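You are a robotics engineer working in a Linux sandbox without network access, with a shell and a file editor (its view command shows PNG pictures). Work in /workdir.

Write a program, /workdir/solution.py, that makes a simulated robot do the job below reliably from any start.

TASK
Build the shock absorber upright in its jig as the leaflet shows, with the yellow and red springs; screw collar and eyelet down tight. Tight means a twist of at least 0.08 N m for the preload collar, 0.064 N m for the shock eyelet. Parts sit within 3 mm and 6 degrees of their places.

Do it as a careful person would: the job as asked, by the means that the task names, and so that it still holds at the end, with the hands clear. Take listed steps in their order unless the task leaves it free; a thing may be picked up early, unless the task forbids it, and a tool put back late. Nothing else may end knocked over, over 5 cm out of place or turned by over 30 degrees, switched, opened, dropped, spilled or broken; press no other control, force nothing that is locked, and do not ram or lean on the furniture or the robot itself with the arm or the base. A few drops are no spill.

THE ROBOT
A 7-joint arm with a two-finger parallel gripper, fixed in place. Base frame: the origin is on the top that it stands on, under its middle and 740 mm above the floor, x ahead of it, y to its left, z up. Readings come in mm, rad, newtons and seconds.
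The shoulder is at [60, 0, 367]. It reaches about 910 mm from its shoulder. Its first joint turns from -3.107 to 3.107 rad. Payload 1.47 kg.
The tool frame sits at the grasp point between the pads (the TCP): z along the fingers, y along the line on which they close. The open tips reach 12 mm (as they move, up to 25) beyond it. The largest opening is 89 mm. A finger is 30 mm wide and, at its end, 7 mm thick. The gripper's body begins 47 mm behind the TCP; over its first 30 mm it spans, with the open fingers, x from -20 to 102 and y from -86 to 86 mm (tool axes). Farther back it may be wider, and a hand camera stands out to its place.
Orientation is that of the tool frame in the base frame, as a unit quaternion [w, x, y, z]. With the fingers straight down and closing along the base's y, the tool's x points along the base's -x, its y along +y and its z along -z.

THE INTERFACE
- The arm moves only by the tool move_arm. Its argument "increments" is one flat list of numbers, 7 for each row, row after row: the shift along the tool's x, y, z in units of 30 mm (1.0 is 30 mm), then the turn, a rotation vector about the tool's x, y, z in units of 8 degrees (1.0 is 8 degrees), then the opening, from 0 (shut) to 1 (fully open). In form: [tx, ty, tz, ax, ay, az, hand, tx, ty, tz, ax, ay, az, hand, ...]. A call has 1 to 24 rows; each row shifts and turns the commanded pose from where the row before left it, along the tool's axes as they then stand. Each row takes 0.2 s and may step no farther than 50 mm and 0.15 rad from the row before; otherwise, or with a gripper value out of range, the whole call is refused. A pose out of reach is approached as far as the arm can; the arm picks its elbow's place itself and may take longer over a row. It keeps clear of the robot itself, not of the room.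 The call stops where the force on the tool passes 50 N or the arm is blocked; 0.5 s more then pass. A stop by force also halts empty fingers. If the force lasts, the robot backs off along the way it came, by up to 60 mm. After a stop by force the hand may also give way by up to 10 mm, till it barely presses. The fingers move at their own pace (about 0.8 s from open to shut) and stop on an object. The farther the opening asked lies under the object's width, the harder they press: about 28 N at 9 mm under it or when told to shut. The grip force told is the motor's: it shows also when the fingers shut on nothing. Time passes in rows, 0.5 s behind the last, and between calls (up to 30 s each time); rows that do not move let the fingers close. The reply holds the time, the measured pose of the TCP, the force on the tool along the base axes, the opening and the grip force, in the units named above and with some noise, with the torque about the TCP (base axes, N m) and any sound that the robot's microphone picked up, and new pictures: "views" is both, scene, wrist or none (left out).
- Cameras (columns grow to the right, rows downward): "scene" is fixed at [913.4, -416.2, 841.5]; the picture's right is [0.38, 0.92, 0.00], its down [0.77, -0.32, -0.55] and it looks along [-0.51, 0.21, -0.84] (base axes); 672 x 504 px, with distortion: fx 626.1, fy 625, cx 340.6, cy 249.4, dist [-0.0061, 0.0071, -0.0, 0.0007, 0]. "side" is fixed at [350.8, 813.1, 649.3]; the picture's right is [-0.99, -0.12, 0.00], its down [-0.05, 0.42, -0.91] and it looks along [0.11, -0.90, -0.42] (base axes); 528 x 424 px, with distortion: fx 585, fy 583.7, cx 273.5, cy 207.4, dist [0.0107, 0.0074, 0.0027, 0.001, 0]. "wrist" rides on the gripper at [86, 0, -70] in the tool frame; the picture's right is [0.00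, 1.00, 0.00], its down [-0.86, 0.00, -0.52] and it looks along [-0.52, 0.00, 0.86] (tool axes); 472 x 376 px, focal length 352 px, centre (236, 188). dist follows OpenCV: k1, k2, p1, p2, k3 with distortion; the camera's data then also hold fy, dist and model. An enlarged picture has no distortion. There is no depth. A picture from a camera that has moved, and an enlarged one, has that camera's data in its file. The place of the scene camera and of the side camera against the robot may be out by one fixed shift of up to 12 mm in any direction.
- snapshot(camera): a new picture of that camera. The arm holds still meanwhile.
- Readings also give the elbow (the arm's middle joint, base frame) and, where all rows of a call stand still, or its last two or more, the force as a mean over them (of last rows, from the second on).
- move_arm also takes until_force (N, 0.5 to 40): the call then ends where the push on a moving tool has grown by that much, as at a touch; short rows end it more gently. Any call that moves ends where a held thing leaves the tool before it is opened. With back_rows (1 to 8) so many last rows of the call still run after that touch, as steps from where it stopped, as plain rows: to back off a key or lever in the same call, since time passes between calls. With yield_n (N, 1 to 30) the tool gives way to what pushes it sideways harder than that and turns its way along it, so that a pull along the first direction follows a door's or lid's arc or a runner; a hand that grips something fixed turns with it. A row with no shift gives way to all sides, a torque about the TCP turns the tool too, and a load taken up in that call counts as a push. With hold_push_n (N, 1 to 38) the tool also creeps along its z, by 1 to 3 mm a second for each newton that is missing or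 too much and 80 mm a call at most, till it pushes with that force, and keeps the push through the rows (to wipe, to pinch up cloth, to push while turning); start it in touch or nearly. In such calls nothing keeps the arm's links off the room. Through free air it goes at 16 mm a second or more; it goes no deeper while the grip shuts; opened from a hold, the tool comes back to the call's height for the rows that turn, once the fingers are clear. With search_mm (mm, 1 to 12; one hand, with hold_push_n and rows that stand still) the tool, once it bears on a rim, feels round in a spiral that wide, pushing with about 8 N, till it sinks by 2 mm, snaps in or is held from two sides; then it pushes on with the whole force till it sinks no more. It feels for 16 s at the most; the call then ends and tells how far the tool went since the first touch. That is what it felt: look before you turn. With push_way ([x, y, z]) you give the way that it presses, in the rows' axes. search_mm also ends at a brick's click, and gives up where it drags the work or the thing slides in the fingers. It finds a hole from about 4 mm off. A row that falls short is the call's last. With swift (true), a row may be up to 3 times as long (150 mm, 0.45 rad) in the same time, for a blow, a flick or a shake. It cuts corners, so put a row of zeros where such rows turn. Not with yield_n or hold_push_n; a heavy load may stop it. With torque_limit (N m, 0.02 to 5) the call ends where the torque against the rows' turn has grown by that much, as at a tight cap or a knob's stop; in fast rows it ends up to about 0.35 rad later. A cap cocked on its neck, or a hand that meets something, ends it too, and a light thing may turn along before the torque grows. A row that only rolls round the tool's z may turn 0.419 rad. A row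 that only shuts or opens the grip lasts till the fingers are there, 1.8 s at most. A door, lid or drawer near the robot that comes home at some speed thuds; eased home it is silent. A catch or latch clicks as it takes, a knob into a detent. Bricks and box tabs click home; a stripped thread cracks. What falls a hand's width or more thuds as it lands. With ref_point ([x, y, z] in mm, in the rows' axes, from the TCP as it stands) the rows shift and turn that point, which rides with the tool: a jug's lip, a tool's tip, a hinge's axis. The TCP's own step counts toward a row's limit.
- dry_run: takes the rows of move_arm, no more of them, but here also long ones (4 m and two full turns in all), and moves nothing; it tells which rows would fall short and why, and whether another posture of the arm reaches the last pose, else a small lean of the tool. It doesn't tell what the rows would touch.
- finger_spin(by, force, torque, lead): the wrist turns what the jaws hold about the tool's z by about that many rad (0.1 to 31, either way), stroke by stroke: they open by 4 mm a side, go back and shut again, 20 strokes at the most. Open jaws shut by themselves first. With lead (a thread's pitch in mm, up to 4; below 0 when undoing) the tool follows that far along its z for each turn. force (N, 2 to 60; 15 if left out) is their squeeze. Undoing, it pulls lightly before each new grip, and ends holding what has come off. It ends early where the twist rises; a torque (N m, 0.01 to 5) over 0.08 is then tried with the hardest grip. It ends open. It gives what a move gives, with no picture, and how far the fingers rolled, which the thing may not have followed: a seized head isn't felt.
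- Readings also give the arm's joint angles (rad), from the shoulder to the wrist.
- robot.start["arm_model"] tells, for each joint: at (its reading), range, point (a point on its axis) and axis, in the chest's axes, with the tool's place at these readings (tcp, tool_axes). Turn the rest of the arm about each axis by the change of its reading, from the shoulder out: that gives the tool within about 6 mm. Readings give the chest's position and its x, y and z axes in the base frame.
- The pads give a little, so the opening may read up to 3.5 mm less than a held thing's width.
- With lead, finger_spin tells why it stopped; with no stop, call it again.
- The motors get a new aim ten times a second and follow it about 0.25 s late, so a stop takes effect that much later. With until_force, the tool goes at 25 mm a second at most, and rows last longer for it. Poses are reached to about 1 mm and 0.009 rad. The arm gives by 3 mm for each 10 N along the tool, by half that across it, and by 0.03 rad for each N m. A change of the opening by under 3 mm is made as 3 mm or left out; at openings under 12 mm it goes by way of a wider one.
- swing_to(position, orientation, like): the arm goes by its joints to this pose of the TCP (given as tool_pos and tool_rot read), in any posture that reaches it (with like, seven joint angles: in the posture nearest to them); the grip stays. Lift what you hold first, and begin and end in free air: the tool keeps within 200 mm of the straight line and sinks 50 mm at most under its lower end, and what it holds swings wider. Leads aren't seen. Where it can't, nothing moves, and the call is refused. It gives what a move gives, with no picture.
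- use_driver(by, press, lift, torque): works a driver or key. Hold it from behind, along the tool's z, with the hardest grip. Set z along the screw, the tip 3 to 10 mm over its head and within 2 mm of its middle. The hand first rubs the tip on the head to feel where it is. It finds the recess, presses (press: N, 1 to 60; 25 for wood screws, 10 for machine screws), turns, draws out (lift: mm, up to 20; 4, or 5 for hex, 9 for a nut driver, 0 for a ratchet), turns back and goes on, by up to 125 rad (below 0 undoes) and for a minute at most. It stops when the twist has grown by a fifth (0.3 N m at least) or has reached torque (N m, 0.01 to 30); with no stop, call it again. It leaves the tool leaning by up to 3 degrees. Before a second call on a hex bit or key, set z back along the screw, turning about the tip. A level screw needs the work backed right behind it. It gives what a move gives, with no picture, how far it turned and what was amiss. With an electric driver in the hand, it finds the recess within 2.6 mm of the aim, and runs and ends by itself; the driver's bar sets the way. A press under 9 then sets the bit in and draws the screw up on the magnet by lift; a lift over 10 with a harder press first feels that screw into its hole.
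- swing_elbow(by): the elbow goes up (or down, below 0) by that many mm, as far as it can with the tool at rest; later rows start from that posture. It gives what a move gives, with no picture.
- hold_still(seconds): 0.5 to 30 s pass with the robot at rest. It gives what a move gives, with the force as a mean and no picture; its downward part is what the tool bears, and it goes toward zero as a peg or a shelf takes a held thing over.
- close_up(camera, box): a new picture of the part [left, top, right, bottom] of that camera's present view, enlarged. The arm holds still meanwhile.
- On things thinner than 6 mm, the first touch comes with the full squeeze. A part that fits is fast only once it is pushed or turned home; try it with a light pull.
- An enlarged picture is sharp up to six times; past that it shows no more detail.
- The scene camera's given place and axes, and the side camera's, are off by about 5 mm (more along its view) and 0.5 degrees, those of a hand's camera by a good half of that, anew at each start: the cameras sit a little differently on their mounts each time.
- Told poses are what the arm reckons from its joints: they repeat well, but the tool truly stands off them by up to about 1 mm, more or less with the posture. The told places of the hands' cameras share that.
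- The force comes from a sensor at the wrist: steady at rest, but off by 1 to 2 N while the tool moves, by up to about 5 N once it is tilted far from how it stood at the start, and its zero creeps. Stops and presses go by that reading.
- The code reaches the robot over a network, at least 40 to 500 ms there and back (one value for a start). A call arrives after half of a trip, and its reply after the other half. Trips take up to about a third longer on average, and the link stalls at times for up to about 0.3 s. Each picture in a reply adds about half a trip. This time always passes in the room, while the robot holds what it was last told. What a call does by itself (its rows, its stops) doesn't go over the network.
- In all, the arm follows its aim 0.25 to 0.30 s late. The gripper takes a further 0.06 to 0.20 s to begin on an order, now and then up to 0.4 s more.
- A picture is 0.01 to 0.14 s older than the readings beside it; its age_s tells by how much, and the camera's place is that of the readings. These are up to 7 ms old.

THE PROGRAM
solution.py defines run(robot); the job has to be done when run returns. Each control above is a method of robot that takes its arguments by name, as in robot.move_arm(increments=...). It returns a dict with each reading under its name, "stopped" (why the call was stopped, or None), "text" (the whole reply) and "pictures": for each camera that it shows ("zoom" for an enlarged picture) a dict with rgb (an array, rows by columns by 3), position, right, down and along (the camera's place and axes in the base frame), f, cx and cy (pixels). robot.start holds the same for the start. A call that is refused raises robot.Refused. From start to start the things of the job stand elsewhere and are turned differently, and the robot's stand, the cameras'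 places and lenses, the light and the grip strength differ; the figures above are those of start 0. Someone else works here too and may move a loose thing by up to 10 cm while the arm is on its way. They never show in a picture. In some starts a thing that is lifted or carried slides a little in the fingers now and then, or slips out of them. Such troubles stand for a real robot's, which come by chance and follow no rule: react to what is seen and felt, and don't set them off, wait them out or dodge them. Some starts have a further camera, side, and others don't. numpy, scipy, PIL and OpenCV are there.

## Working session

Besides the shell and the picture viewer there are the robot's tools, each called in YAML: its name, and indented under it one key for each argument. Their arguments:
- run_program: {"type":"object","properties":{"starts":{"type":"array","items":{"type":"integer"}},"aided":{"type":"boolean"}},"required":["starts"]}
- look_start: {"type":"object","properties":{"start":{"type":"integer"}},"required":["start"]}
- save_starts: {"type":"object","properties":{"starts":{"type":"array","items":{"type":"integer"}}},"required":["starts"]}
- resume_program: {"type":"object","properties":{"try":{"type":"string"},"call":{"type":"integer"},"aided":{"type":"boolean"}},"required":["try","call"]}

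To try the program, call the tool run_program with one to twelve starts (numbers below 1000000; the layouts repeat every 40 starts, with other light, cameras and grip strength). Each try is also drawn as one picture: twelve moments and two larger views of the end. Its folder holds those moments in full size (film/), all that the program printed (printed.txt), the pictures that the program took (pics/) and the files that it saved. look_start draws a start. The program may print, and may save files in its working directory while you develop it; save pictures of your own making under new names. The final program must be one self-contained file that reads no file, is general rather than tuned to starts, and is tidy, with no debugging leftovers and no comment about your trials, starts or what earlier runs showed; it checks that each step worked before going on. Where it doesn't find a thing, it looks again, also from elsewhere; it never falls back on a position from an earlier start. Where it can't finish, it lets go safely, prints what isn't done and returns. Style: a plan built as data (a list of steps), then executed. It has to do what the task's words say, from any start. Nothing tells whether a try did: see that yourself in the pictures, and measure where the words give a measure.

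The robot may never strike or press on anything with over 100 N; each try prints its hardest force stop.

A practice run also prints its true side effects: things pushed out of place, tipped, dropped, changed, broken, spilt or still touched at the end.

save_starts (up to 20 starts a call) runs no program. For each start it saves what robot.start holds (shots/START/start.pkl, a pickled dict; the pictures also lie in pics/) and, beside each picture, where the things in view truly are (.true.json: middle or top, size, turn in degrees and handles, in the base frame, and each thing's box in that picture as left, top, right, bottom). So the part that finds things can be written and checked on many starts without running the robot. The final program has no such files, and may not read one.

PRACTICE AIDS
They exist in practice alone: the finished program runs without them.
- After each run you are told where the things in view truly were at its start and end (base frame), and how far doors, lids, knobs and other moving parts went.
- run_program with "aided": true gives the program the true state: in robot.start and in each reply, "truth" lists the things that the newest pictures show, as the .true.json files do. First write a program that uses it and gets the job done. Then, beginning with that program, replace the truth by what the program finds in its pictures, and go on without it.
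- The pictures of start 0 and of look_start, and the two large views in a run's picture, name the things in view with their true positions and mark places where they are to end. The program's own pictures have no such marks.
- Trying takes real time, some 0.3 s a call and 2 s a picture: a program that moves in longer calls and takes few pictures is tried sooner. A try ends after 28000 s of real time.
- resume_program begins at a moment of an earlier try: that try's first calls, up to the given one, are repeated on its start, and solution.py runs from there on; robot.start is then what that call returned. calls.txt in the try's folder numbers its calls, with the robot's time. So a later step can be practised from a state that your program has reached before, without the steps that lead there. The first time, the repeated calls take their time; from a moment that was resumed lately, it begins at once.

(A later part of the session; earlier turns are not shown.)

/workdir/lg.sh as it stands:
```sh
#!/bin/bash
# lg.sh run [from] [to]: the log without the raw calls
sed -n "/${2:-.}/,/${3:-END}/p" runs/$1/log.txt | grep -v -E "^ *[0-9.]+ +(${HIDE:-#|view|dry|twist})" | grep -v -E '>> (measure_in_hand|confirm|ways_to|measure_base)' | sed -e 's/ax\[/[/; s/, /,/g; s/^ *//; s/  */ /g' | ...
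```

```bash
cd /workdir; W=150 ./lg.sh 035_start10 'INJECTED drop body' '>> assemble:collar' | grep -v -E '>> (recover|survey|check_stack)' | head -90
```

```text
138.0 !! INJECTED drop body [631.5,221.0,188.5]
141.8 !! put_on the body slipped out of the fingers
141.8 !! assemble the body slipped out of the fingers
170.1 rec jig 0.79 [499.5,173.8,28.0] [-0.0,0.0,1.0] yaw-0.0 0.7s TRUE [500.0,175.0,28.0] tilt0 yaw180.0
170.1 rec body 0.77 [644.9,170.3,20.7] [-0.844,0.535,-0.044] yaw67.9 4.1s TRUE [646.0,171.0,21.0] tilt93 yaw67.0
170.1 rec green spring 0.99 [289.6,148.7,43.7] [-0.002,0.002,1.0] yaw-170.5 4.2s TRUE [290.0,150.0,43.0] tilt0 yaw180.0
170.1 rec red spring 0.92 [534.4,318.8,43.2] [0.0,0.007,1.0] yaw-15.5 4.3s TRUE [535.0,320.0,43.0] tilt0 yaw-29.0
170.1 rec yellow spring 0.94 [648.9,46.5,24.3] [-0.008,-0.286,0.958] yaw95.5 3.3s TRUE [649.0,48.0,22.0] tilt19 yaw29.0
170.1 rec collar 0.74 [688.5,346.8,13.6] [0.0,0.016,1.0] yaw3.3 0.8s TRUE [689.0,348.0,15.0] tilt0 yaw27.0
170.1 rec cup 0.82 [239.5,277.8,14.0] [-0.069,0.008,0.998] yaw2.3 0.4s TRUE [240.0,279.0,15.0] tilt0 yaw6.0
170.1 rec eyelet 0.85 [481.0,339.6,14.7] [0.221,-0.973,-0.061] yaw12.8 1.5s TRUE [481.0,341.0,14.0] tilt94 yaw13.0
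170.1 rec coupler 0.68 [506.5,65.8,14.4] [-0.006,0.033,0.999] yaw-0.0 0.7s TRUE [507.0,67.0,15.0] tilt0 yaw63.0
170.1 rec coupler 0.68 [506.5,65.8,14.4] [-0.007,0.037,0.999] yaw0.0 0.7s TRUE [507.0,67.0,15.0] tilt0 yaw63.0
170.1 rec coupler 0.00 [766.4,72.5,2.5] [0.762,0.01,0.647] yaw-3.5 0.5s TRUE [507.0,67.0,15.0] tilt0 yaw63.0
170.1 >> search:coupler
170.1 rec coupler 0.68 [506.5,65.8,14.4] [-0.007,0.037,0.999] yaw0.0 0.6s TRUE [507.0,67.0,15.0] tilt0 yaw63.0
202.4 rec coupler 0.80 [506.5,66.2,14.7] [0.002,0.001,1.0] yaw2.3 0.7s TRUE [507.0,67.0,15.0] tilt0 yaw63.0
202.4 >> assemble:body
213.5 rec body 0.64 [644.9,170.9,20.2] [-0.845,0.532,-0.044] yaw65.6 0.8s TRUE [646.0,171.0,21.0] tilt93 yaw67.0
221.8 options 3 0.4s
221.8 >> pick:body
231.0 entered cost 3.49 of 3 last [648.4,168.7,39.3] [0.255,-0.16,-0.954] yaw-32.2 x [0.81,-0.51,0.3] [(1.16,75),39.8]
232.4 fit body 0.58 [644.9,170.9,20.2] [-0.845,0.532,-0.044] yaw65.6 d [0.01,0.04,0.0] r [0.0,0.0,0.0] TRUE [646.0,171.0,21.0] tilt93 yaw67.0
243.9 fit body 0.73 [-10.7,-0.0,16.0] [-0.963,-0.001,-0.268] yaw-45.9 d [-0.6,-0.01,-0.66] r [2.3,-0.59,0.57] TRUE [645.0,171.0,95.0] tilt92 yaw69.0
243.9 best body 0.74 [-10.8,-0.0,16.1] [-0.964,0.0,-0.265] yaw-39.8 1.0s
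243.9 >> put_on:body
250.9 entered cost 0.30 of 2 last [481.9,179.2,108.2] [0.928,-0.259,-0.268] yaw164.7 x [-0.26,0.07,-0.96] []
257.6 best jig 0.00 [499.6,174.3,28.0] [0.0,0.0,1.0] yaw179.9 0.2s
257.6 !! measure_base the jig is no longer where it was
257.6 !! put_on the jig is no longer where it was
257.6 !! assemble the jig is no longer where it was
287.7 rec jig 0.82 [499.7,174.2,28.0] [-0.0,0.0,1.0] yaw-0.1 0.7s TRUE [500.0,175.0,28.0] tilt0 yaw180.0
287.7 rec green spring 0.95 [289.7,149.2,43.1] [0.002,0.004,1.0] yaw176.0 3.0s TRUE [290.0,150.0,43.0] tilt0 yaw180.0
287.7 rec red spring 0.93 [534.7,319.3,43.7] [0.001,-0.007,1.0] yaw-27.1 3.8s TRUE [535.0,320.0,43.0] tilt0 yaw-29.0
287.7 rec yellow spring 0.00 [652.2,41.8,10.2] [0.045,-0.385,0.922] yaw-51.8 0.9s TRUE [649.0,48.0,22.0] tilt19 yaw29.0
287.7 rec yellow spring 0.00 [652.1,42.0,10.6] [0.046,-0.384,0.922] yaw-51.5 0.9s TRUE [649.0,48.0,22.0] tilt19 yaw29.0
287.7 rec collar 0.73 [690.0,347.8,12.3] [-0.017,0.014,1.0] yaw3.3 0.3s TRUE [689.0,348.0,15.0] tilt0 yaw27.0
287.7 rec cup 0.80 [239.8,277.9,15.1] [-0.005,-0.001,1.0] yaw-0.1 0.7s TRUE [240.0,279.0,15.0] tilt0 yaw6.0
287.7 rec eyelet 0.79 [481.1,340.3,13.9] [0.221,-0.973,-0.073] yaw12.5 1.9s TRUE [481.0,341.0,14.0] tilt94 yaw13.0
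287.7 rec coupler 0.66 [506.6,66.2,14.8] [0.001,-0.023,1.0] yaw2.3 0.9s TRUE [507.0,67.0,15.0] tilt0 yaw63.0
287.7 rec coupler 0.66 [506.8,66.1,14.1] [0.041,0.035,0.999] yaw-2.6 0.8s TRUE [507.0,67.0,15.0] tilt0 yaw63.0
287.7 rec coupler 0.00 [762.1,77.6,17.5] [-0.089,-0.556,0.826] yaw-1.6 0.2s TRUE [507.0,67.0,15.0] tilt0 yaw63.0
287.7 >> search:yellow spring
287.7 rec yellow spring 0.00 [652.1,42.0,10.6] [0.046,-0.384,0.922] yaw-51.5 1.1s TRUE [649.0,48.0,22.0] tilt19 yaw29.0
313.2 rec yellow spring 0.00 [647.7,53.0,24.0] [0.0,0.0,1.0] yaw0.0 0.0s TRUE [649.0,48.0,22.0] tilt19 yaw29.0
347.7 !! search the yellow spring is nowhere to be seen
347.7 !! survey the yellow spring is nowhere to be seen
347.7 !! recover the yellow spring is nowhere to be seen
350.9 >> set_down:
356.0 entered cost 0.96 of 48 last [684.1,176.3,45.4] [-0.147,0.147,-0.978] yaw135.0 x [-0.69,0.69,0.21] []
362.6 letgo body [689.7,170.4,38.6] [0.704,-0.708,0.058] yaw-147.0 height -76.7
396.1 rec jig 0.84 [499.6,174.3,28.0] [-0.0,-0.0,1.0] yaw-0.9 0.7s TRUE [500.0,175.0,28.0] tilt0 yaw180.0
396.1 rec body 0.70 [692.8,167.3,19.8] [0.707,-0.706,-0.046] yaw58.7 0.8s TRUE [693.0,168.0,21.0] tilt93 yaw-122.0
396.1 rec green spring 0.93 [289.4,149.3,43.1] [0.007,-0.019,1.0] yaw169.7 3.3s TRUE [290.0,150.0,43.0] tilt0 yaw180.0
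396.1 rec red spring 0.94 [534.6,319.5,43.1] [0.0,-0.001,1.0] yaw-13.9 3.7s TRUE [535.0,320.0,43.0] tilt0 yaw-29.0
396.1 rec yellow spring 0.86 [649.1,46.4,20.9] [0.001,-0.268,0.963] yaw-7.0 2.1s TRUE [649.0,48.0,22.0] tilt19 yaw29.0
396.1 rec collar 0.72 [688.8,347.5,13.4] [-0.034,0.043,0.999] yaw0.4 0.7s TRUE [689.0,348.0,15.0] tilt0 yaw27.0
396.1 rec cup 0.79 [239.7,278.1,14.8] [0.039,0.043,0.998] yaw-0.0 0.5s TRUE [240.0,279.0,15.0] tilt0 yaw6.0
396.1 rec eyelet 0.86 [481.0,340.3,14.0] [0.216,-0.974,-0.068] yaw12.4 1.3s TRUE [481.0,341.0,14.0] tilt94 yaw13.0
396.1 rec coupler 0.69 [506.4,66.2,14.1] [-0.009,-0.016,1.0] yaw2.3 0.7s TRUE [507.0,67.0,15.0] tilt0 yaw63.0
396.1 >> assemble:body
423.0 rec body 0.67 [692.7,167.3,20.2] [0.708,-0.705,-0.044] yaw-121.6 0.9s TRUE [693.0,168.0,21.0] tilt93 yaw-122.0
431.9 options 3 0.3s
431.9 >> pick:body
439.1 entered cost 2.04 of 3 last [689.8,170.2,39.2] [-0.213,0.212,-0.954] yaw135.1 x [-0.68,0.67,0.3] [(1.16,75),39.8]
440.5 fit body 0.66 [692.6,167.4,20.2] [0.709,-0.704,-0.044] yaw-121.6 d [-0.14,0.12,-0.0] r [-0.01,-0.02,0.07] TRUE [693.0,168.0,21.0] tilt93 yaw-122
451.5 fit body 0.75 [-10.3,-0.4,16.8] [-0.964,-0.0,-0.265] yaw-37.1 d [-0.24,-0.34,-0.28] r [-0.61,-0.38,-0.34] TRUE [692.0,168.0,95.0] tilt93 yaw-123
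451.5 best body 0.74 [-10.4,-0.4,16.8] [-0.964,-0.001,-0.267] yaw-39.2 1.0s
451.5 >> put_on:body
461.6 entered cost 0.43 of 2 last [481.1,178.4,108.8] [0.945,-0.191,-0.265] yaw168.7 x [-0.26,0.05,-0.96] []
468.0 best jig 0.00 [499.6,174.3,28.0] [0.0,0.0,1.0] yaw179.9 0.2s
468.0 !! measure_base the jig is no longer where it was
468.0 !! put_on the jig is no longer where it was
468.0 !! assemble the jig is no longer where it was
498.6 rec jig 0.82 [499.7,174.2,28.0] [-0.0,0.0,1.0] yaw-0.2 0.8s TRUE [500.0,175.0,28.0] tilt0 yaw180.0
498.6 rec green spring 0.96 [289.8,149.3,43.4] [-0.005,-0.008,1.0] yaw178.9 3.3s TRUE [290.0,150.0,43.0] tilt0 yaw180.0
498.6 rec red spring 0.92 [534.7,319.3,44.2] [-0.0,-0.009,1.0] yaw-15.4 4.1s TRUE [535.0,320.0,43.0] tilt0 yaw-29.0
498.6 rec yellow spring 0.82 [650.9,44.0,15.5] [0.078,-0.385,0.92] yaw2.4 1.2s TRUE [649.0,48.0,22.0] tilt19 yaw29.0
498.6 rec collar 0.76 [689.8,347.6,12.4] [-0.019,0.02,1.0] yaw-3.9 0.3s TRUE [689.0,348.0,15.0] tilt0 yaw27.0
498.6 rec cup 0.81 [239.9,277.9,15.5] [0.019,0.028,0.999] yaw1.5 0.7s TRUE [240.0,279.0,15.0] tilt0 yaw6.0
498.6 rec eyelet 0.78 [481.2,340.3,14.4] [0.218,-0.973,-0.077] yaw12.5 1.8s TRUE [481.0,341.0,14.0] tilt94 yaw13.0
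498.6 rec coupler 0.65 [506.9,66.1,14.5] [0.038,-0.012,0.999] yaw2.4 0.9s TRUE [507.0,67.0,15.0] tilt0 yaw63.0
498.6 rec coupler 0.65 [507.0,66.1,13.9] [0.071,0.044,0.997] yaw-2.8 0.7s TRUE [507.0,67.0,15.0] tilt0 yaw63.0
498.6 rec coupler 0.00 [763.5,80.0,22.4] [-0.178,-0.527,0.831] yaw-4.0 0.2s TRUE [507.0,67.0,15.0] tilt0 yaw63.0
498.6 >> search:coupler
498.6 rec coupler 0.65 [507.0,66.1,13.9] [0.071,0.044,0.997] yaw-2.8 0.8s TRUE [507.0,67.0,15.0] tilt0 yaw63.0
524.5 rec coupler 0.00 [507.0,66.1,13.9] [0.0,0.0,1.0] yaw0.0 0.0s TRUE [507.0,67.0,15.0] tilt0 yaw63.0
524.5 rec coupler 0.00 [763.5,80.0,22.4] [-0.178,-0.527,0.831] yaw-4.0 0.2s TRUE [507.0,67.0,15.0] tilt0 yaw63.0
530.4 REFUSED swing_to it found no way there; nothing moved [-0.11,1.17,0.04,0.89,0.49,1.1,-0.68]
537.4 rec coupler 0.00 [766.1,74.5,13.0] [0.0,0.0,1.0] yaw0.0 0.0s TRUE [507.0,67.0,15.0] tilt0 yaw63.0
```

```bash
cd /workdir; ls; wc -l src/*.py; cat src/70_grips.py src/80_worker.py src/90_plan.py
```

```text
base.py
build.py
dev
fv.py
lg.sh
lib.py
off.py
par.sh
pics
plan_test.py
runs
shots
show.sh
solution.py
src
start0
tmp
tools.py
tw.sh
  108 src/10_geometry.py
  173 src/20_shapes.py
   66 src/25_models.py
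  232 src/30_vision.py
  195 src/35_search.py
   55 src/40_kinematics.py
  109 src/45_world.py
  244 src/50_arm.py
  189 src/60_scout.py
   98 src/70_grips.py
  390 src/80_worker.py
   49 src/90_plan.py
 1908 total
# ---------------------------------------------------------------- grips and seats

@dataclass(frozen=True, eq=False)
class Grip:
    """A pose of the tool in a part's frame, and the width that the fingers close on.

    For a level grip the frame is first turned about the part's axis till its x axis points up."""
    tool: np.ndarray
    width: float
    cost: float
    level: bool = True


def grip_pose(lean, height, x, z):
    """The tool leaning against the part's axis, whose point at this height lies at (x, 0, z) in the tool.

    With a lean above nought the camera is on the low side."""
    return frame(height * Z, -Z, -X) @ turn(-lean * DEG * Y) @ shift([-x, 0, -z])


def corner_pose(lean, height, width):
    """A grip on a flat round thing: the fingers' lowest corner is at this height, close by the axis."""
    inset = np.interp(abs(lean), [0, 30], [15.3, 2.0])
    x = np.copysign(15.3 - inset * np.cos(lean * DEG), lean)
    return grip_pose(lean, height, x, tip_reach(width) + inset * np.sin(abs(lean) * DEG))


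def ring_grips(width, lowest, usual):
    flat = [Grip(corner_pose(lean, lowest + rise, width), width, abs(lean - usual) / 40 + 0.4 * rise)
            for lean in (usual, usual - 7, -22, 0, 22) for rise in (0, 1.5, 3)]
    on_edge = [Grip(corner_pose(lean, lowest, width), width, 2 + abs(lean) / 100) for lean in (45, 55, -58, 70, -70, 90)]
    upside_down = [Grip(turn(np.pi * X) @ corner_pose(lean, -4.5, width), width, 3) for lean in (-65, -58, -50, -36)]
    return flat + on_edge + upside_down


def spring_grips(length):
    upright = [Grip(grip_pose(lean, length / 2 - 10, 0, 15), 36, abs(lean + 33) / 40) for lean in (-33, -42, -20, 0)]
    sideways = [Grip(grip_pose(lean, height, 0, 15), 36, 0.6 + abs(lean - 45) / 150 + abs(height - length / 6) / 60)
                for lean in (45, 60, 75, 90, -90, -75, -62) for height in {0, length / 2 - 17.5}]
    return upright + sideways


def eyelet_grips():
    across_the_head = [Grip(frame(8 * Z, Y, side * Z) @ turn(skew * DEG * Z) @ corner_pose(lean, rise - 3.2, 21), 21,
                            abs(lean + 40) / 60 + 0.5 * (side < 0) + abs(skew) / 20 + 0.4 * rise, level=False)
                       for side in (1, -1) for lean in (-40, -25, 0, 20) for skew in (0, -25, 25) for rise in (0, 1.5)]
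    end_to_end = [Grip(frame([0, 0, 0], X, side * Y) @ corner_pose(lean, rise - 5, 37) @ shift(-x * X), 37,
                       1 + abs(x) / 20 + 0.3 * rise)
                  for side in (1, -1) for lean, x in ((0, 0), (0, 9), (0, -9), (20, 0), (-20, 0), (-35, 0), (-50, 0))
                  for rise in (0, 2)]
    return across_the_head + end_to_end


GRIPS = {
    "body": [Grip(grip_pose(lean, height, 0, 19.5), 23.8, abs(lean - 42) / 50 + abs(height + 25) / 30)
             for lean in (42, 50, 60, 75) for height in (-27, -25, -23, -21, -10)],
    "collar": ring_grips(41, -4.5, -36),
    "yellow spring": spring_grips(35),
    "coupler": ring_grips(37.8, -4.0, -33),
    "red spring": spring_grips(70),
    "cup": ring_grips(37.8, -3.5, -33),
    "eyelet": eyelet_grips(),
}


def symmetries(name):
    """The turns after which a part serves as it did before."""
    spins = [turn(angle * DEG * Z) for angle in range(0, 360, 180 if name in ("body", "eyelet") else 15)]
    return spins + ([turn(np.pi * X) @ spin for spin in spins] if name in REVERSIBLE else [])


# How a part is lowered on to its seat, if not as the rings and springs: millimetres a row, force that ends it, size of a nudge.
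TOUCH = {"body": (2.0, 5, 2.0), "eyelet": (0.8, 3.5, 1.2)}


@dataclass(frozen=True)
class Thread:
    """How a threaded part is screwed down. Angles are in degrees; the first lean and stroke are the best."""
    pitch: float
    width: float
    opening: float
    grip_height: float
    leans: tuple
    strokes: tuple
    piece: float
    near: float
    readings: int


# A stroke is made in pieces, and in small steps once the twist or the count of turns says that the end is near.
# A part is tight after so many firm readings in a row. The eyelet's strokes end in line with the jig's block,
# as the leaflet shows it from above.
THREADS = {"collar": Thread(1.5, 41, 57, -45, (42, 38, 50, 60), (120, 80, 60, 40), 20, 0.1, 4),
           "eyelet": Thread(1.0, 10, 30, 104, (0, 15, -15), (180,), 30, 0.11, 1)}
HARD_STOP = 0.27
PAD_GIVE = 2.5 * DEG


# ---------------------------------------------------------------- choosing grips

class Planner:
    """Works out the ways in which the hand can grip, seat, set down and turn the parts."""

    def __init__(self, arm, world):
        self.arm, self.world = arm, world

    def clear(self, options, opening, without, least):
        """The options whose paths leave the hand room; the tighter ones are made dearer."""
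        if not options:
            return []
        poses = np.array([option.path for option in options])
        room = self.world.hand_clearance(poses.reshape(-1, 4, 4), opening, without, enough=10.0)
        room = room.reshape(poses.shape[:2]).min(1)
        return [replace(option, cost=option.cost + 0.1 * (10 - spare)) for option, spare in zip(options, room) if spare >= least]

    def ways_to_seat(self, name, in_hand, width):
        """Ways to bring a held part down on its seat; the detail is the part's turn on the seat."""
        seat, to_tool = self.world.seat(name), inverse(in_hand)
        heights = np.linspace(way_on(name) + 25, -1, 5)
        options = [Option(0, [seat @ shift(height * Z) @ spin @ to_tool for height in heights], spin)
                   for spin in symmetries(name) if (spin @ to_tool)[2, 2] < 0.3]
        return self.clear(options, width + 12, [name], 0.5)

    def free_spots(self, name):
        """Places on the board with much room round them and within easy reach."""
        grid = flat_poses(np.arange(-230, 231, 20), np.arange(-100, 101, 20), [0.0])[:, :3, 3] + BOARD_TOP * Z
        spots = moved(self.world.poses["board"], grid)
        room = self.world.clearance(spots[:, None] + [[0, 0, 12], [0, 0, 70]], np.zeros(2), [name, *GROUND], 110.0)
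        return spots[np.argsort(np.abs(norm(spots[:, :2]) - 470) / 8 - room)[[0, 6]]]

    def ways_to_set_down(self, name, in_hand, width):
        """Ways to set a held part down on a free spot, as nearly upright (or flat) as the grip allows."""
        points, options = moved(in_hand, SHAPES[name].surface(3)), []
        for spot, lean, bearing in itertools.product(self.free_spots(name), range(-60, 61, 4), range(0, 360, 45)):
            tool = frame(spot, -Z, heading(bearing * DEG)) @ turn(lean * DEG * Y)
            part, placed = tool @ in_hand, moved(tool, points)
            tool = shift([*(spot - part[:3, 3])[:2], BOARD_TOP - placed[:, 2].min()]) @ tool
            amiss = angle_between(part[:3, 2], Z)
            if name in REVERSIBLE:
                amiss = min(amiss, np.pi - amiss)
            if name in ("body", "eyelet") or name in SPRINGS:
                amiss = min(abs(amiss - np.pi / 2) + 0.1, amiss if name in REVERSIBLE else np.inf)
            elif name == "collar" and amiss > 68 * DEG:
                amiss = 68 * DEG + abs(amiss - np.pi / 2)
            options.append(Option(4 * amiss + abs(lean) / 200, [raised_by(tool, 75), raised_by(tool, 15), tool]))
        options.sort(key=lambda option: option.cost)
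        for first in range(0, len(options), 48):
            batch = self.clear(options[first:first + 48], width + 14, [name], 0.3)
            if batch:
                return batch
        return []

    def lift_for(self, name):
        """How far a part has to be lifted to be clear of what is round it."""
        if self.world.is_on_the_stack(name):
            return max(75, way_on(name) - self.world.seating_error(name)[1] + 15)
        return 75

    def ways_to_come_down(self, name, grip):
        """Ways to come down on a part with a grip; the detail is the grip and the opening to come with."""
        world, part = self.world, self.world.poses[name]
        if grip.level and not (name == "body" and world.is_on_the_stack(name)):
            part = frame(part[:3, 3], part[:3, 2], Z)
        tools = np.array([part @ spin @ grip.tool for spin in symmetries(name)])
        tools = tools[tools[:, 2, 2] < -0.4]
        things = [other for other in world.poses if other not in GROUND]
        tools = tools[world.hand_clearance(tools, grip.width, things, enough=2.0) > 0.7]
        found, heights = [], (self.lift_for(name), 45, 14, 0)
        for margin, slanted, extra in ((16, False, 0), (8, False, 0.6), (16, True, 0.8), (8, True, 1.4)):
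            opening = grip.width + margin
            options = [Option(grip.cost + extra + 0.8 * abs(tool[2, 1]),
                              [shift(h * (-tool[:3, 2] if slanted else Z)) @ tool for h in heights], (grip, opening))
                       for tool in tools[world.hand_clearance(tools, opening, things, enough=2.0) > 0.7]]
            found += self.clear(options, opening, [name, *GROUND], 1.0)
            if len(found) > len(tools) / 3:
                break
        return found

    def way_out(self, name, tool, width):
        """A shift by which the gripped part can be lifted without brushing anything, or None."""
        if self.world.is_on_the_stack(name):
            return self.lift_for(name) * self.world.seat(name)[:3, 2]
        load = moved(inverse(tool) @ self.world.poses[name], SHAPES[name].surface(6))
        for way in [Z, *(Z + slope * heading(bearing * DEG) for slope in (0.5, 1.2) for bearing in range(0, 360, 45))]:
            tools = [shift(height * way) @ tool for height in (14, 26, 40, 55, 75)]
            if self.world.hand_clearance(tools, width, [name], load, 3.0).min() > (0.5 if way is Z else 2.5):
                return 75 * way
        return None

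    def ways_to_grip(self, name, ways_onward):
        """Good ways to grip a part from which `ways_onward` can go on, with the cost of that added."""
        found, best = [], np.inf
        for grip in sorted(GRIPS[name], key=lambda grip: grip.cost):
            if grip.cost > best - 0.9:
                break
            options = [option for option in self.arm.rank(self.ways_to_come_down(name, grip))[:8]
                       if self.way_out(name, option.path[-1], grip.width) is not None]
            if options:
                in_hand = inverse(options[0].path[-1]) @ self.world.poses[name]
                for onward in self.arm.rank(ways_onward(name, in_hand, grip.width))[:1]:
                    found += [replace(option, cost=option.cost + onward.cost) for option in options]
                    best = min(best, options[0].cost + onward.cost)
        return sorted(found, key=lambda option: option.cost)[:30]

    def ways_to_turn(self, name):
        """Clockwise strokes round a threaded part's axis; the detail is that axis and the stroke's angle."""
        thread = THREADS[name]
        way = heading(yaw_of(self.world.poses["jig"]) - PAD_GIVE)
        axis = frame(on_axis(self.world.poses[name], BODY_HEIGHT + thread.grip_height), Z, way)
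        options = []
        for lean, stroke, spin in itertools.product(thread.leans, thread.strokes, symmetries(name)):
            poses = [axis @ turn(angle * DEG * Z) @ spin @ grip_pose(lean, 0, 0, 16) for angle in np.linspace(0, stroke, 9)]
            cost = abs(lean - thread.leans[0]) / 25 + (thread.strokes[0] - stroke) / 50
            options.append(Option(cost, [poses[0] @ shift(-60 * Z), poses[0] @ shift(-25 * Z), *poses], (axis, stroke)))
        options.sort(key=lambda option: option.cost)
        for first in range(0, len(options), 96):
            batch = self.clear(options[first:first + 96], thread.opening, [name], 2.5)
            if self.arm.rank(batch):
                return batch
        raise NoWay(f"there is no room to turn the {name}")


# ---------------------------------------------------------------- handling

# Offsets at which a part is tried on its seat, one after the other: along the camera's line of sight, and across it.
NUDGES = [(0, 0), (0, 0), (1, 0), (-1, 0), (0, 1), (0, -1), (2, 0), (-2, 0), (1, 1), (-1, -1), (-1, 1), (1, -1), (3, 0), (-3, 0)]


class Worker:
    """Picks the parts up, puts them on the stack and screws them down."""

    def __init__(self, robot):
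        self.world = World()
        self.arm = Arm(robot, self.world)
        self.scout = Scout(robot, self.arm, self.world)
        self.planner = Planner(self.arm, self.world)

    def pick(self, name, options):
        arm, shape, planned = self.arm, SHAPES[name], self.world.poses[name]
        if not options:
            raise NoWay(f"there is no room to grip the {name}")
        arm.set_opening(max(option.detail[1] for option in options))
        option = arm.enter(options)
        grip, opening = option.detail
        way_out = self.planner.way_out(name, option.path[-1], grip.width)
        arm.set_opening(opening)
        view = arm.picture(planned[:3, 3], norm(shape.high[1:]) + 14)
        score, part = fit(shape, planned, [view], (2, 2, 0.02, 1e-3, 1e-3, 1e-3), screens=self.scout.screens(name, planned[:3, 3]))
        if score < SURE - 0.15 or gap(part, planned)[0] > 5:
            raise Moved(f"the {name} is no longer where it was")
        above, _, near, goal = (part @ inverse(planned) @ T for T in option.path)
        self.scout.handled.add(name)
        if arm.go(near, step=5, until_force=7) or arm.go(goal, step=2, until_force=7):
            if gap(arm.tool, goal)[0] > 2:
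                arm.go(above)
                raise Trouble(f"the fingers met something on the way to the {name}")
        arm.set_opening(0)
        if abs(arm.width - grip.width + 1) > 4:
            arm.set_opening(opening)
            arm.go(above)
            raise Trouble(f"the fingers did not close on the {name} as they should")
        in_hand = inverse(arm.tool) @ part
        in_hand[1, 3] -= (inverse(arm.tool) @ goal @ [0, 0, 18, 1])[1]
        del self.world.poses[name]
        arm.carry(name, in_hand)
        arm.go_freely(shift(12 * unit(way_out)) @ goal, step=4)
        arm.go_freely(shift(way_out) @ goal, step=15)
        self.measure_in_hand()

    def measure_in_hand(self):
        """Sees how the part sits between the fingers, where it may have slid or swung."""
        name, in_hand = self.arm.load
        shape = SHAPES[name]
        view = self.arm.picture(moved(self.arm.tool, in_hand[:3, 3]), norm(shape.high[1:]) + 10).from_hand()
        sight = frame(view.eye, in_hand[:3, 3] - view.eye)[:3, :3]
        screens = [(other, inverse(self.arm.tool) @ T) for other, T in self.world.screens([], self.arm.tool[:3, 3], 60)]
        score, T = fit(shape, in_hand, [view], (2, 0.5, 0.2, 0.02, 0.1, 0.02), sight, (2, 1.2, 0.7, 0.45), screens)
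        slides = [shift([x, 0, z]) @ turn(angle * DEG * Y, 18 * Z) @ in_hand
                  for x in (-8, -4, 0, 4, 8) for z in (-4, 0, 4, 8) for angle in (-24, -12, 0, 12, 24)]
        slid_score, slid = best_fit(shape, slides, [view], freedom=(5, 0.7, 5, 0.04, 0.3, 0.04), screens=screens)
        if slid_score > score + 0.07:
            score, T = slid_score, slid
        if score < SURE - 0.15:
            raise Trouble(f"the {name} does not sit in the fingers as it should")
        self.arm.carry(name, T)

    def let_go(self, opening):
        name, in_hand = self.arm.load
        self.world.poses[name] = self.arm.tool @ in_hand
        self.arm.carry(None)
        self.arm.set_opening(opening)

    def set_down(self):
        """Sets the held part down on a free spot of the board."""
        arm, width = self.arm, self.arm.width
        above, near, goal = arm.enter(self.planner.ways_to_set_down(*arm.load, width)).path
        if not arm.go(near, step=5, until_force=5):
            arm.go(raised_by(goal, -2), step=2, until_force=4)
        self.let_go(width + 14)
        arm.go_freely(above, step=15)

    def measure_base(self, name):
        """Measures the jig or the body from either side of the pose that the hand is in."""
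        arm, world, base, middle = self.arm, self.world, base_of(name), self.arm.aim
        shape, guess = SHAPES[base], frame(world.poses[base][:3, 3], Z, world.poses["jig"][:3, 0])
        way_down = moved(guess, [shape.high[2] * Z, max(SEATS[name] + SHAPES[name].low[2] - 12, -20) * Z])
        views, screens = [], world.screens([base], guess[:3, 3], 60)
        sideways = unit(middle[:3, 1] * [1, 1, 0])

        def merit(tool):
            in_view = visible_outline(shape, guess, arm.view_from(tool), screens)[2].sum()
            return in_view * (200 + abs((tool - middle)[:3, 3] @ sideways))

        for side in (1, -1):
            stations = [shift(side * aside * sideways + back * np.cross(sideways, Z) + up * Z) @ middle
                        for aside, up in ((50, 10), (30, 0)) for back in (-40, -20, 0, 20, 40)]
            stations = sorted((T for T, spare in zip(stations, arm.room_at(stations)) if spare > 8), key=merit, reverse=True)
            station = next((T for T in stations if arm.reaches([middle, T])), middle)
            arm.go_freely(middle, station, station)
            views.append(arm.picture(way_down, 55 if base == "jig" else 28))
        arm.go_freely(middle)
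        if name == "eyelet":
            # Only the rod's tip shows by now; the cup round it tells where to expect it.
            seat = guess @ shift(SEATS["cup"] * Z)
            score, cup = best_fit(SHAPES["cup"], shifted(seat), views, freedom=(5, 5, 2, 0.02, 0.02, 1e-3))
            guess = shift((cup - seat)[:3, 3]) @ guess
            T = fit(shape, guess, views, (0.6, 0.6, 0.2, 1e-3, 1e-3, 1e-3), reaches=(1, 0.7, 0.45), screens=[(SHAPES["cup"], cup)])[1]
        else:
            freedom = (10, 10, 1, 1e-3, 1e-3, 1) if base == "jig" else (5, 5, 0.3, 0.01, 0.01, 1e-3)
            score, T = best_fit(shape, shifted(guess), views, freedom=freedom, screens=screens)
        if score < SURE - 0.1:
            raise Moved(f"the {base} is no longer where it was")
        world.move(base, T)

    def put_on(self, name):
        """Lowers the held part on to its seat by feel, trying again a little aside where it catches."""
        arm, world, width = self.arm, self.world, self.arm.width
        spin = arm.enter(self.planner.ways_to_seat(*arm.load, width)).detail
        self.measure_base(name)
        step, force, nudge = TOUCH.get(name, (2.5, 5, 0.7))

        def tool_at(height, aside=(0, 0, 0)):
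            return shift(aside) @ world.seat(name) @ shift(height * Z) @ spin @ inverse(arm.load[1])

        entry = start = way_on(name) + 4
        arm.go_freely(tool_at(entry + 10))
        self.measure_in_hand()
        arm.go_freely(tool_at(entry + 3))
        ahead = unit(np.cross(arm.tool[:3, 1], Z))
        # A part that has slid down in the fingers seems higher than it is; well on, it may be let go all the same.
        well_on, lowest = min(12, way_on(name) - 2.7), np.inf
        for count, (u, v) in enumerate(NUDGES):
            aside = nudge * (u * ahead + v * np.cross(Z, ahead))
            arm.go_freely(tool_at(start, aside), step=3)
            arm.go(tool_at(-4.5, aside), step=step, until_force=force)
            height = (inverse(world.seat(name)) @ arm.tool @ arm.load[1])[2, 3]
            if height < 1.8 or (count >= 5 and height < min(well_on, lowest + 1)):
                break
            start, lowest = min(entry, height + 4), min(lowest, height)
            arm.go_freely(raised_by(arm.aim, start - height), step=3)
            self.measure_in_hand()
        above = shift((entry + 20 - height) * world.seat(name)[:3, 2]) @ arm.aim
        if height >= well_on:
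            arm.go_freely(above, step=8)
            raise Trouble(f"the {name} does not go down on to its seat")
        if name == "eyelet" and height < -2.8:
            arm.go_freely(above, step=8)
            raise Moved("the rod is not where it was seen")
        self.let_go(width + 13)
        arm.go_freely(above, step=15)
        arm.set_opening(FULL_OPENING)

    def fetch(self, name):
        """Picks a part up in a grip that can seat it, first laying it elsewhere if there is none."""
        for _ in range(3):
            options = self.planner.ways_to_grip(name, self.planner.ways_to_seat)
            if options:
                return self.pick(name, options)
            self.pick(name, self.planner.ways_to_grip(name, self.planner.ways_to_set_down))
            self.set_down()
            self.scout.locate(name)
        raise NoWay(f"there is no grip by which the {name} can be put on")

    def assemble(self, name):
        """Puts a part on the stack and checks that it sits there."""
        if not self.arm.load:
            self.scout.locate(name)
            if not self.world.is_seated(name):
                self.scout.check_springs(name, "jig")
                self.fetch(name)
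        if self.arm.load:
            self.put_on(name)
            self.scout.locate(name)
        if not self.world.is_seated(name):
            raise Trouble(f"the {name} does not sit as it should")
        self.world.stack.append(name)
        self.world.turned.pop(name, None)

    def twist(self, axis):
        """The torque that the hand feels about an axis, against a clockwise turn."""
        lever = (self.arm.tool - axis)[:3, 3] / 1000
        return (self.arm.torque + np.cross(lever, self.arm.force)) @ axis[:3, 2]

    def screw_down(self, name, torque):
        """Turns a part in strokes till it resists with this torque. Tells whether it came to that."""
        arm, turned, thread = self.arm, self.world.turned, THREADS[name]
        full = 360 * TRAVEL[name] / thread.pitch
        arm.set_opening(thread.opening)
        option = arm.enter(self.planner.ways_to_turn(name))
        axis, stroke = option.detail
        end = option.path[2]

        def sweep(start, stop):
            """Turns the hand between two places of the stroke, given in degrees before its end."""
            angles = np.linspace(start, stop, int(np.ceil(abs(stop - start) / 7.5)) + 1)[1:]
            stopped = arm.go(*(raised_by(axis, thread.pitch * a / 360) @ turn(a * DEG * Z) @ inverse(axis) @ end for a in angles))
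            if stopped or gap(arm.aim, arm.tool)[1] > 4 * DEG:
                raise Trouble(f"the hand could not follow the {name} round")

        if arm.go(end, step=5, until_force=7):
            arm.go(option.path[0])
            raise Trouble(f"the fingers met something on the way to the {name}")
        # The sensor's zero depends on how the hand is turned, so it is noted along an empty stroke.
        angles = np.arange(0, stroke + 1, thread.piece)
        idle = [self.twist(axis)]
        for start, stop in zip(angles, angles[1:]):
            sweep(start, stop)
            idle.append(self.twist(axis))
        angle = stroke
        regrip = stroke if name == "collar" else min(20 + (yaw_of(inverse(axis) @ self.world.poses[name]) / DEG - 20) % 180, stroke)
        twist = firm = 0
        limit = max(turned.setdefault(name, 0), full) + 400
        while firm < thread.readings and turned[name] < limit:
            sweep(angle, regrip)
            arm.aim = halfway(arm.aim, arm.tool)
            angle, regrip = regrip, stroke
            creep = self.twist(axis) - np.interp(angle, angles, idle)
            arm.set_opening(0)
            if abs(arm.width - thread.width) > 4:
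                break
            while angle > 0 and twist < HARD_STOP and (name == "eyelet" or firm < thread.readings):
                step = min(angle, 5 if twist > thread.near or -40 <= turned[name] - full < 120 else thread.piece)
                sweep(angle, angle - step)
                angle, turned[name] = angle - step, turned[name] + step
                twist = self.twist(axis) - creep - np.interp(angle, angles, idle)
                firm = thread.readings if twist >= HARD_STOP else (firm + 1) * (twist > torque)
            arm.set_opening(thread.opening)
        arm.set_opening(thread.opening)
        arm.go_freely(arm.aim @ shift(-60 * Z), step=15)
        arm.set_opening(FULL_OPENING)
        return firm >= thread.readings

    def tighten(self, name, torque):
        """Screws a part down with well over the torque asked, and checks that it went all the way."""
        world = self.world
        self.scout.check_springs("jig")
        resisted = self.screw_down(name, 2.2 * torque)
        self.scout.locate(name)
        if not resisted or not world.is_seated(name) or world.seating_error(name)[1] > 1.5 - TRAVEL[name]:
            raise Trouble(f"the {name} is not screwed down tight")
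        world.tight.add(name)

    def stand_clear(self):
        """Sets down what the hand still holds and lifts the hand well above the work."""
        if self.arm.load:
            self.arm.rise_to(300)
            self.set_down()
        self.arm.rise_to(330)

    def recover(self, trouble):
        """After a mishap: frees the hand, unless only the stack has moved, and looks at everything afresh."""
        self.arm.go(*[self.arm.aim] * 3)
        if self.arm.load and not isinstance(trouble, Moved):
            self.stand_clear()
        if not self.arm.load:
            self.arm.set_opening(max(self.arm.opening, 50))
        self.arm.rise_to(260)
        if self.scout.calibrated:
            self.scout.survey()

    def still_holds(self, step):
        """Whether what a step achieved is still so."""
        if step.action == "scout.measure_jig":
            return "eyelet" in self.world.stack
        names = {"assemble": self.world.stack, "tighten": self.world.tight}.get(step.action)
        return names is None or step.arguments[0] in names


# ---------------------------------------------------------------- the plan

@dataclass(frozen=True)
class Step:
    text: str
    action: str
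    arguments: tuple = ()


PLAN = [
    Step("find the kit's board", "scout.find_bench"),
    Step("check the wrist camera against the jig", "scout.calibrate_camera"),
    Step("find the parts", "scout.survey"),
    Step("stand the body in the jig", "assemble", ("body",)),
    Step("put the preload collar on", "assemble", ("collar",)),
    Step("screw the preload collar down tight", "tighten", ("collar", 0.08)),
    Step("put the yellow spring on", "assemble", ("yellow spring",)),
    Step("put the spring coupler on", "assemble", ("coupler",)),
    Step("put the red spring on", "assemble", ("red spring",)),
    Step("put the spring cup on", "assemble", ("cup",)),
    Step("see how the jig is turned", "scout.measure_jig"),
    Step("put the eyelet on", "assemble", ("eyelet",)),
    Step("screw the eyelet down tight", "tighten", ("eyelet", 0.064)),
    Step("take the hand away", "stand_clear"),
]
MISHAPS = 10


def run(robot):
    worker, done, mishap = Worker(robot), set(), None
    for count in itertools.count():
        try:
            if mishap:
                worker.recover(mishap)
                done = {step for step in done if worker.still_holds(step)}
            for step in PLAN:
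                if step not in done:
                    operator.attrgetter(step.action)(worker)(*step.arguments)
                    done.add(step)
            print("The shock absorber is built.")
            return
        except Exception as trouble:
            print(f"Trouble: {trouble}.")
            mishap = trouble
        if count == MISHAPS:
            break
        worker.stand_clear()
    print("Not done: " + "; ".join(step.text for step in PLAN if step not in done) + ".")
```

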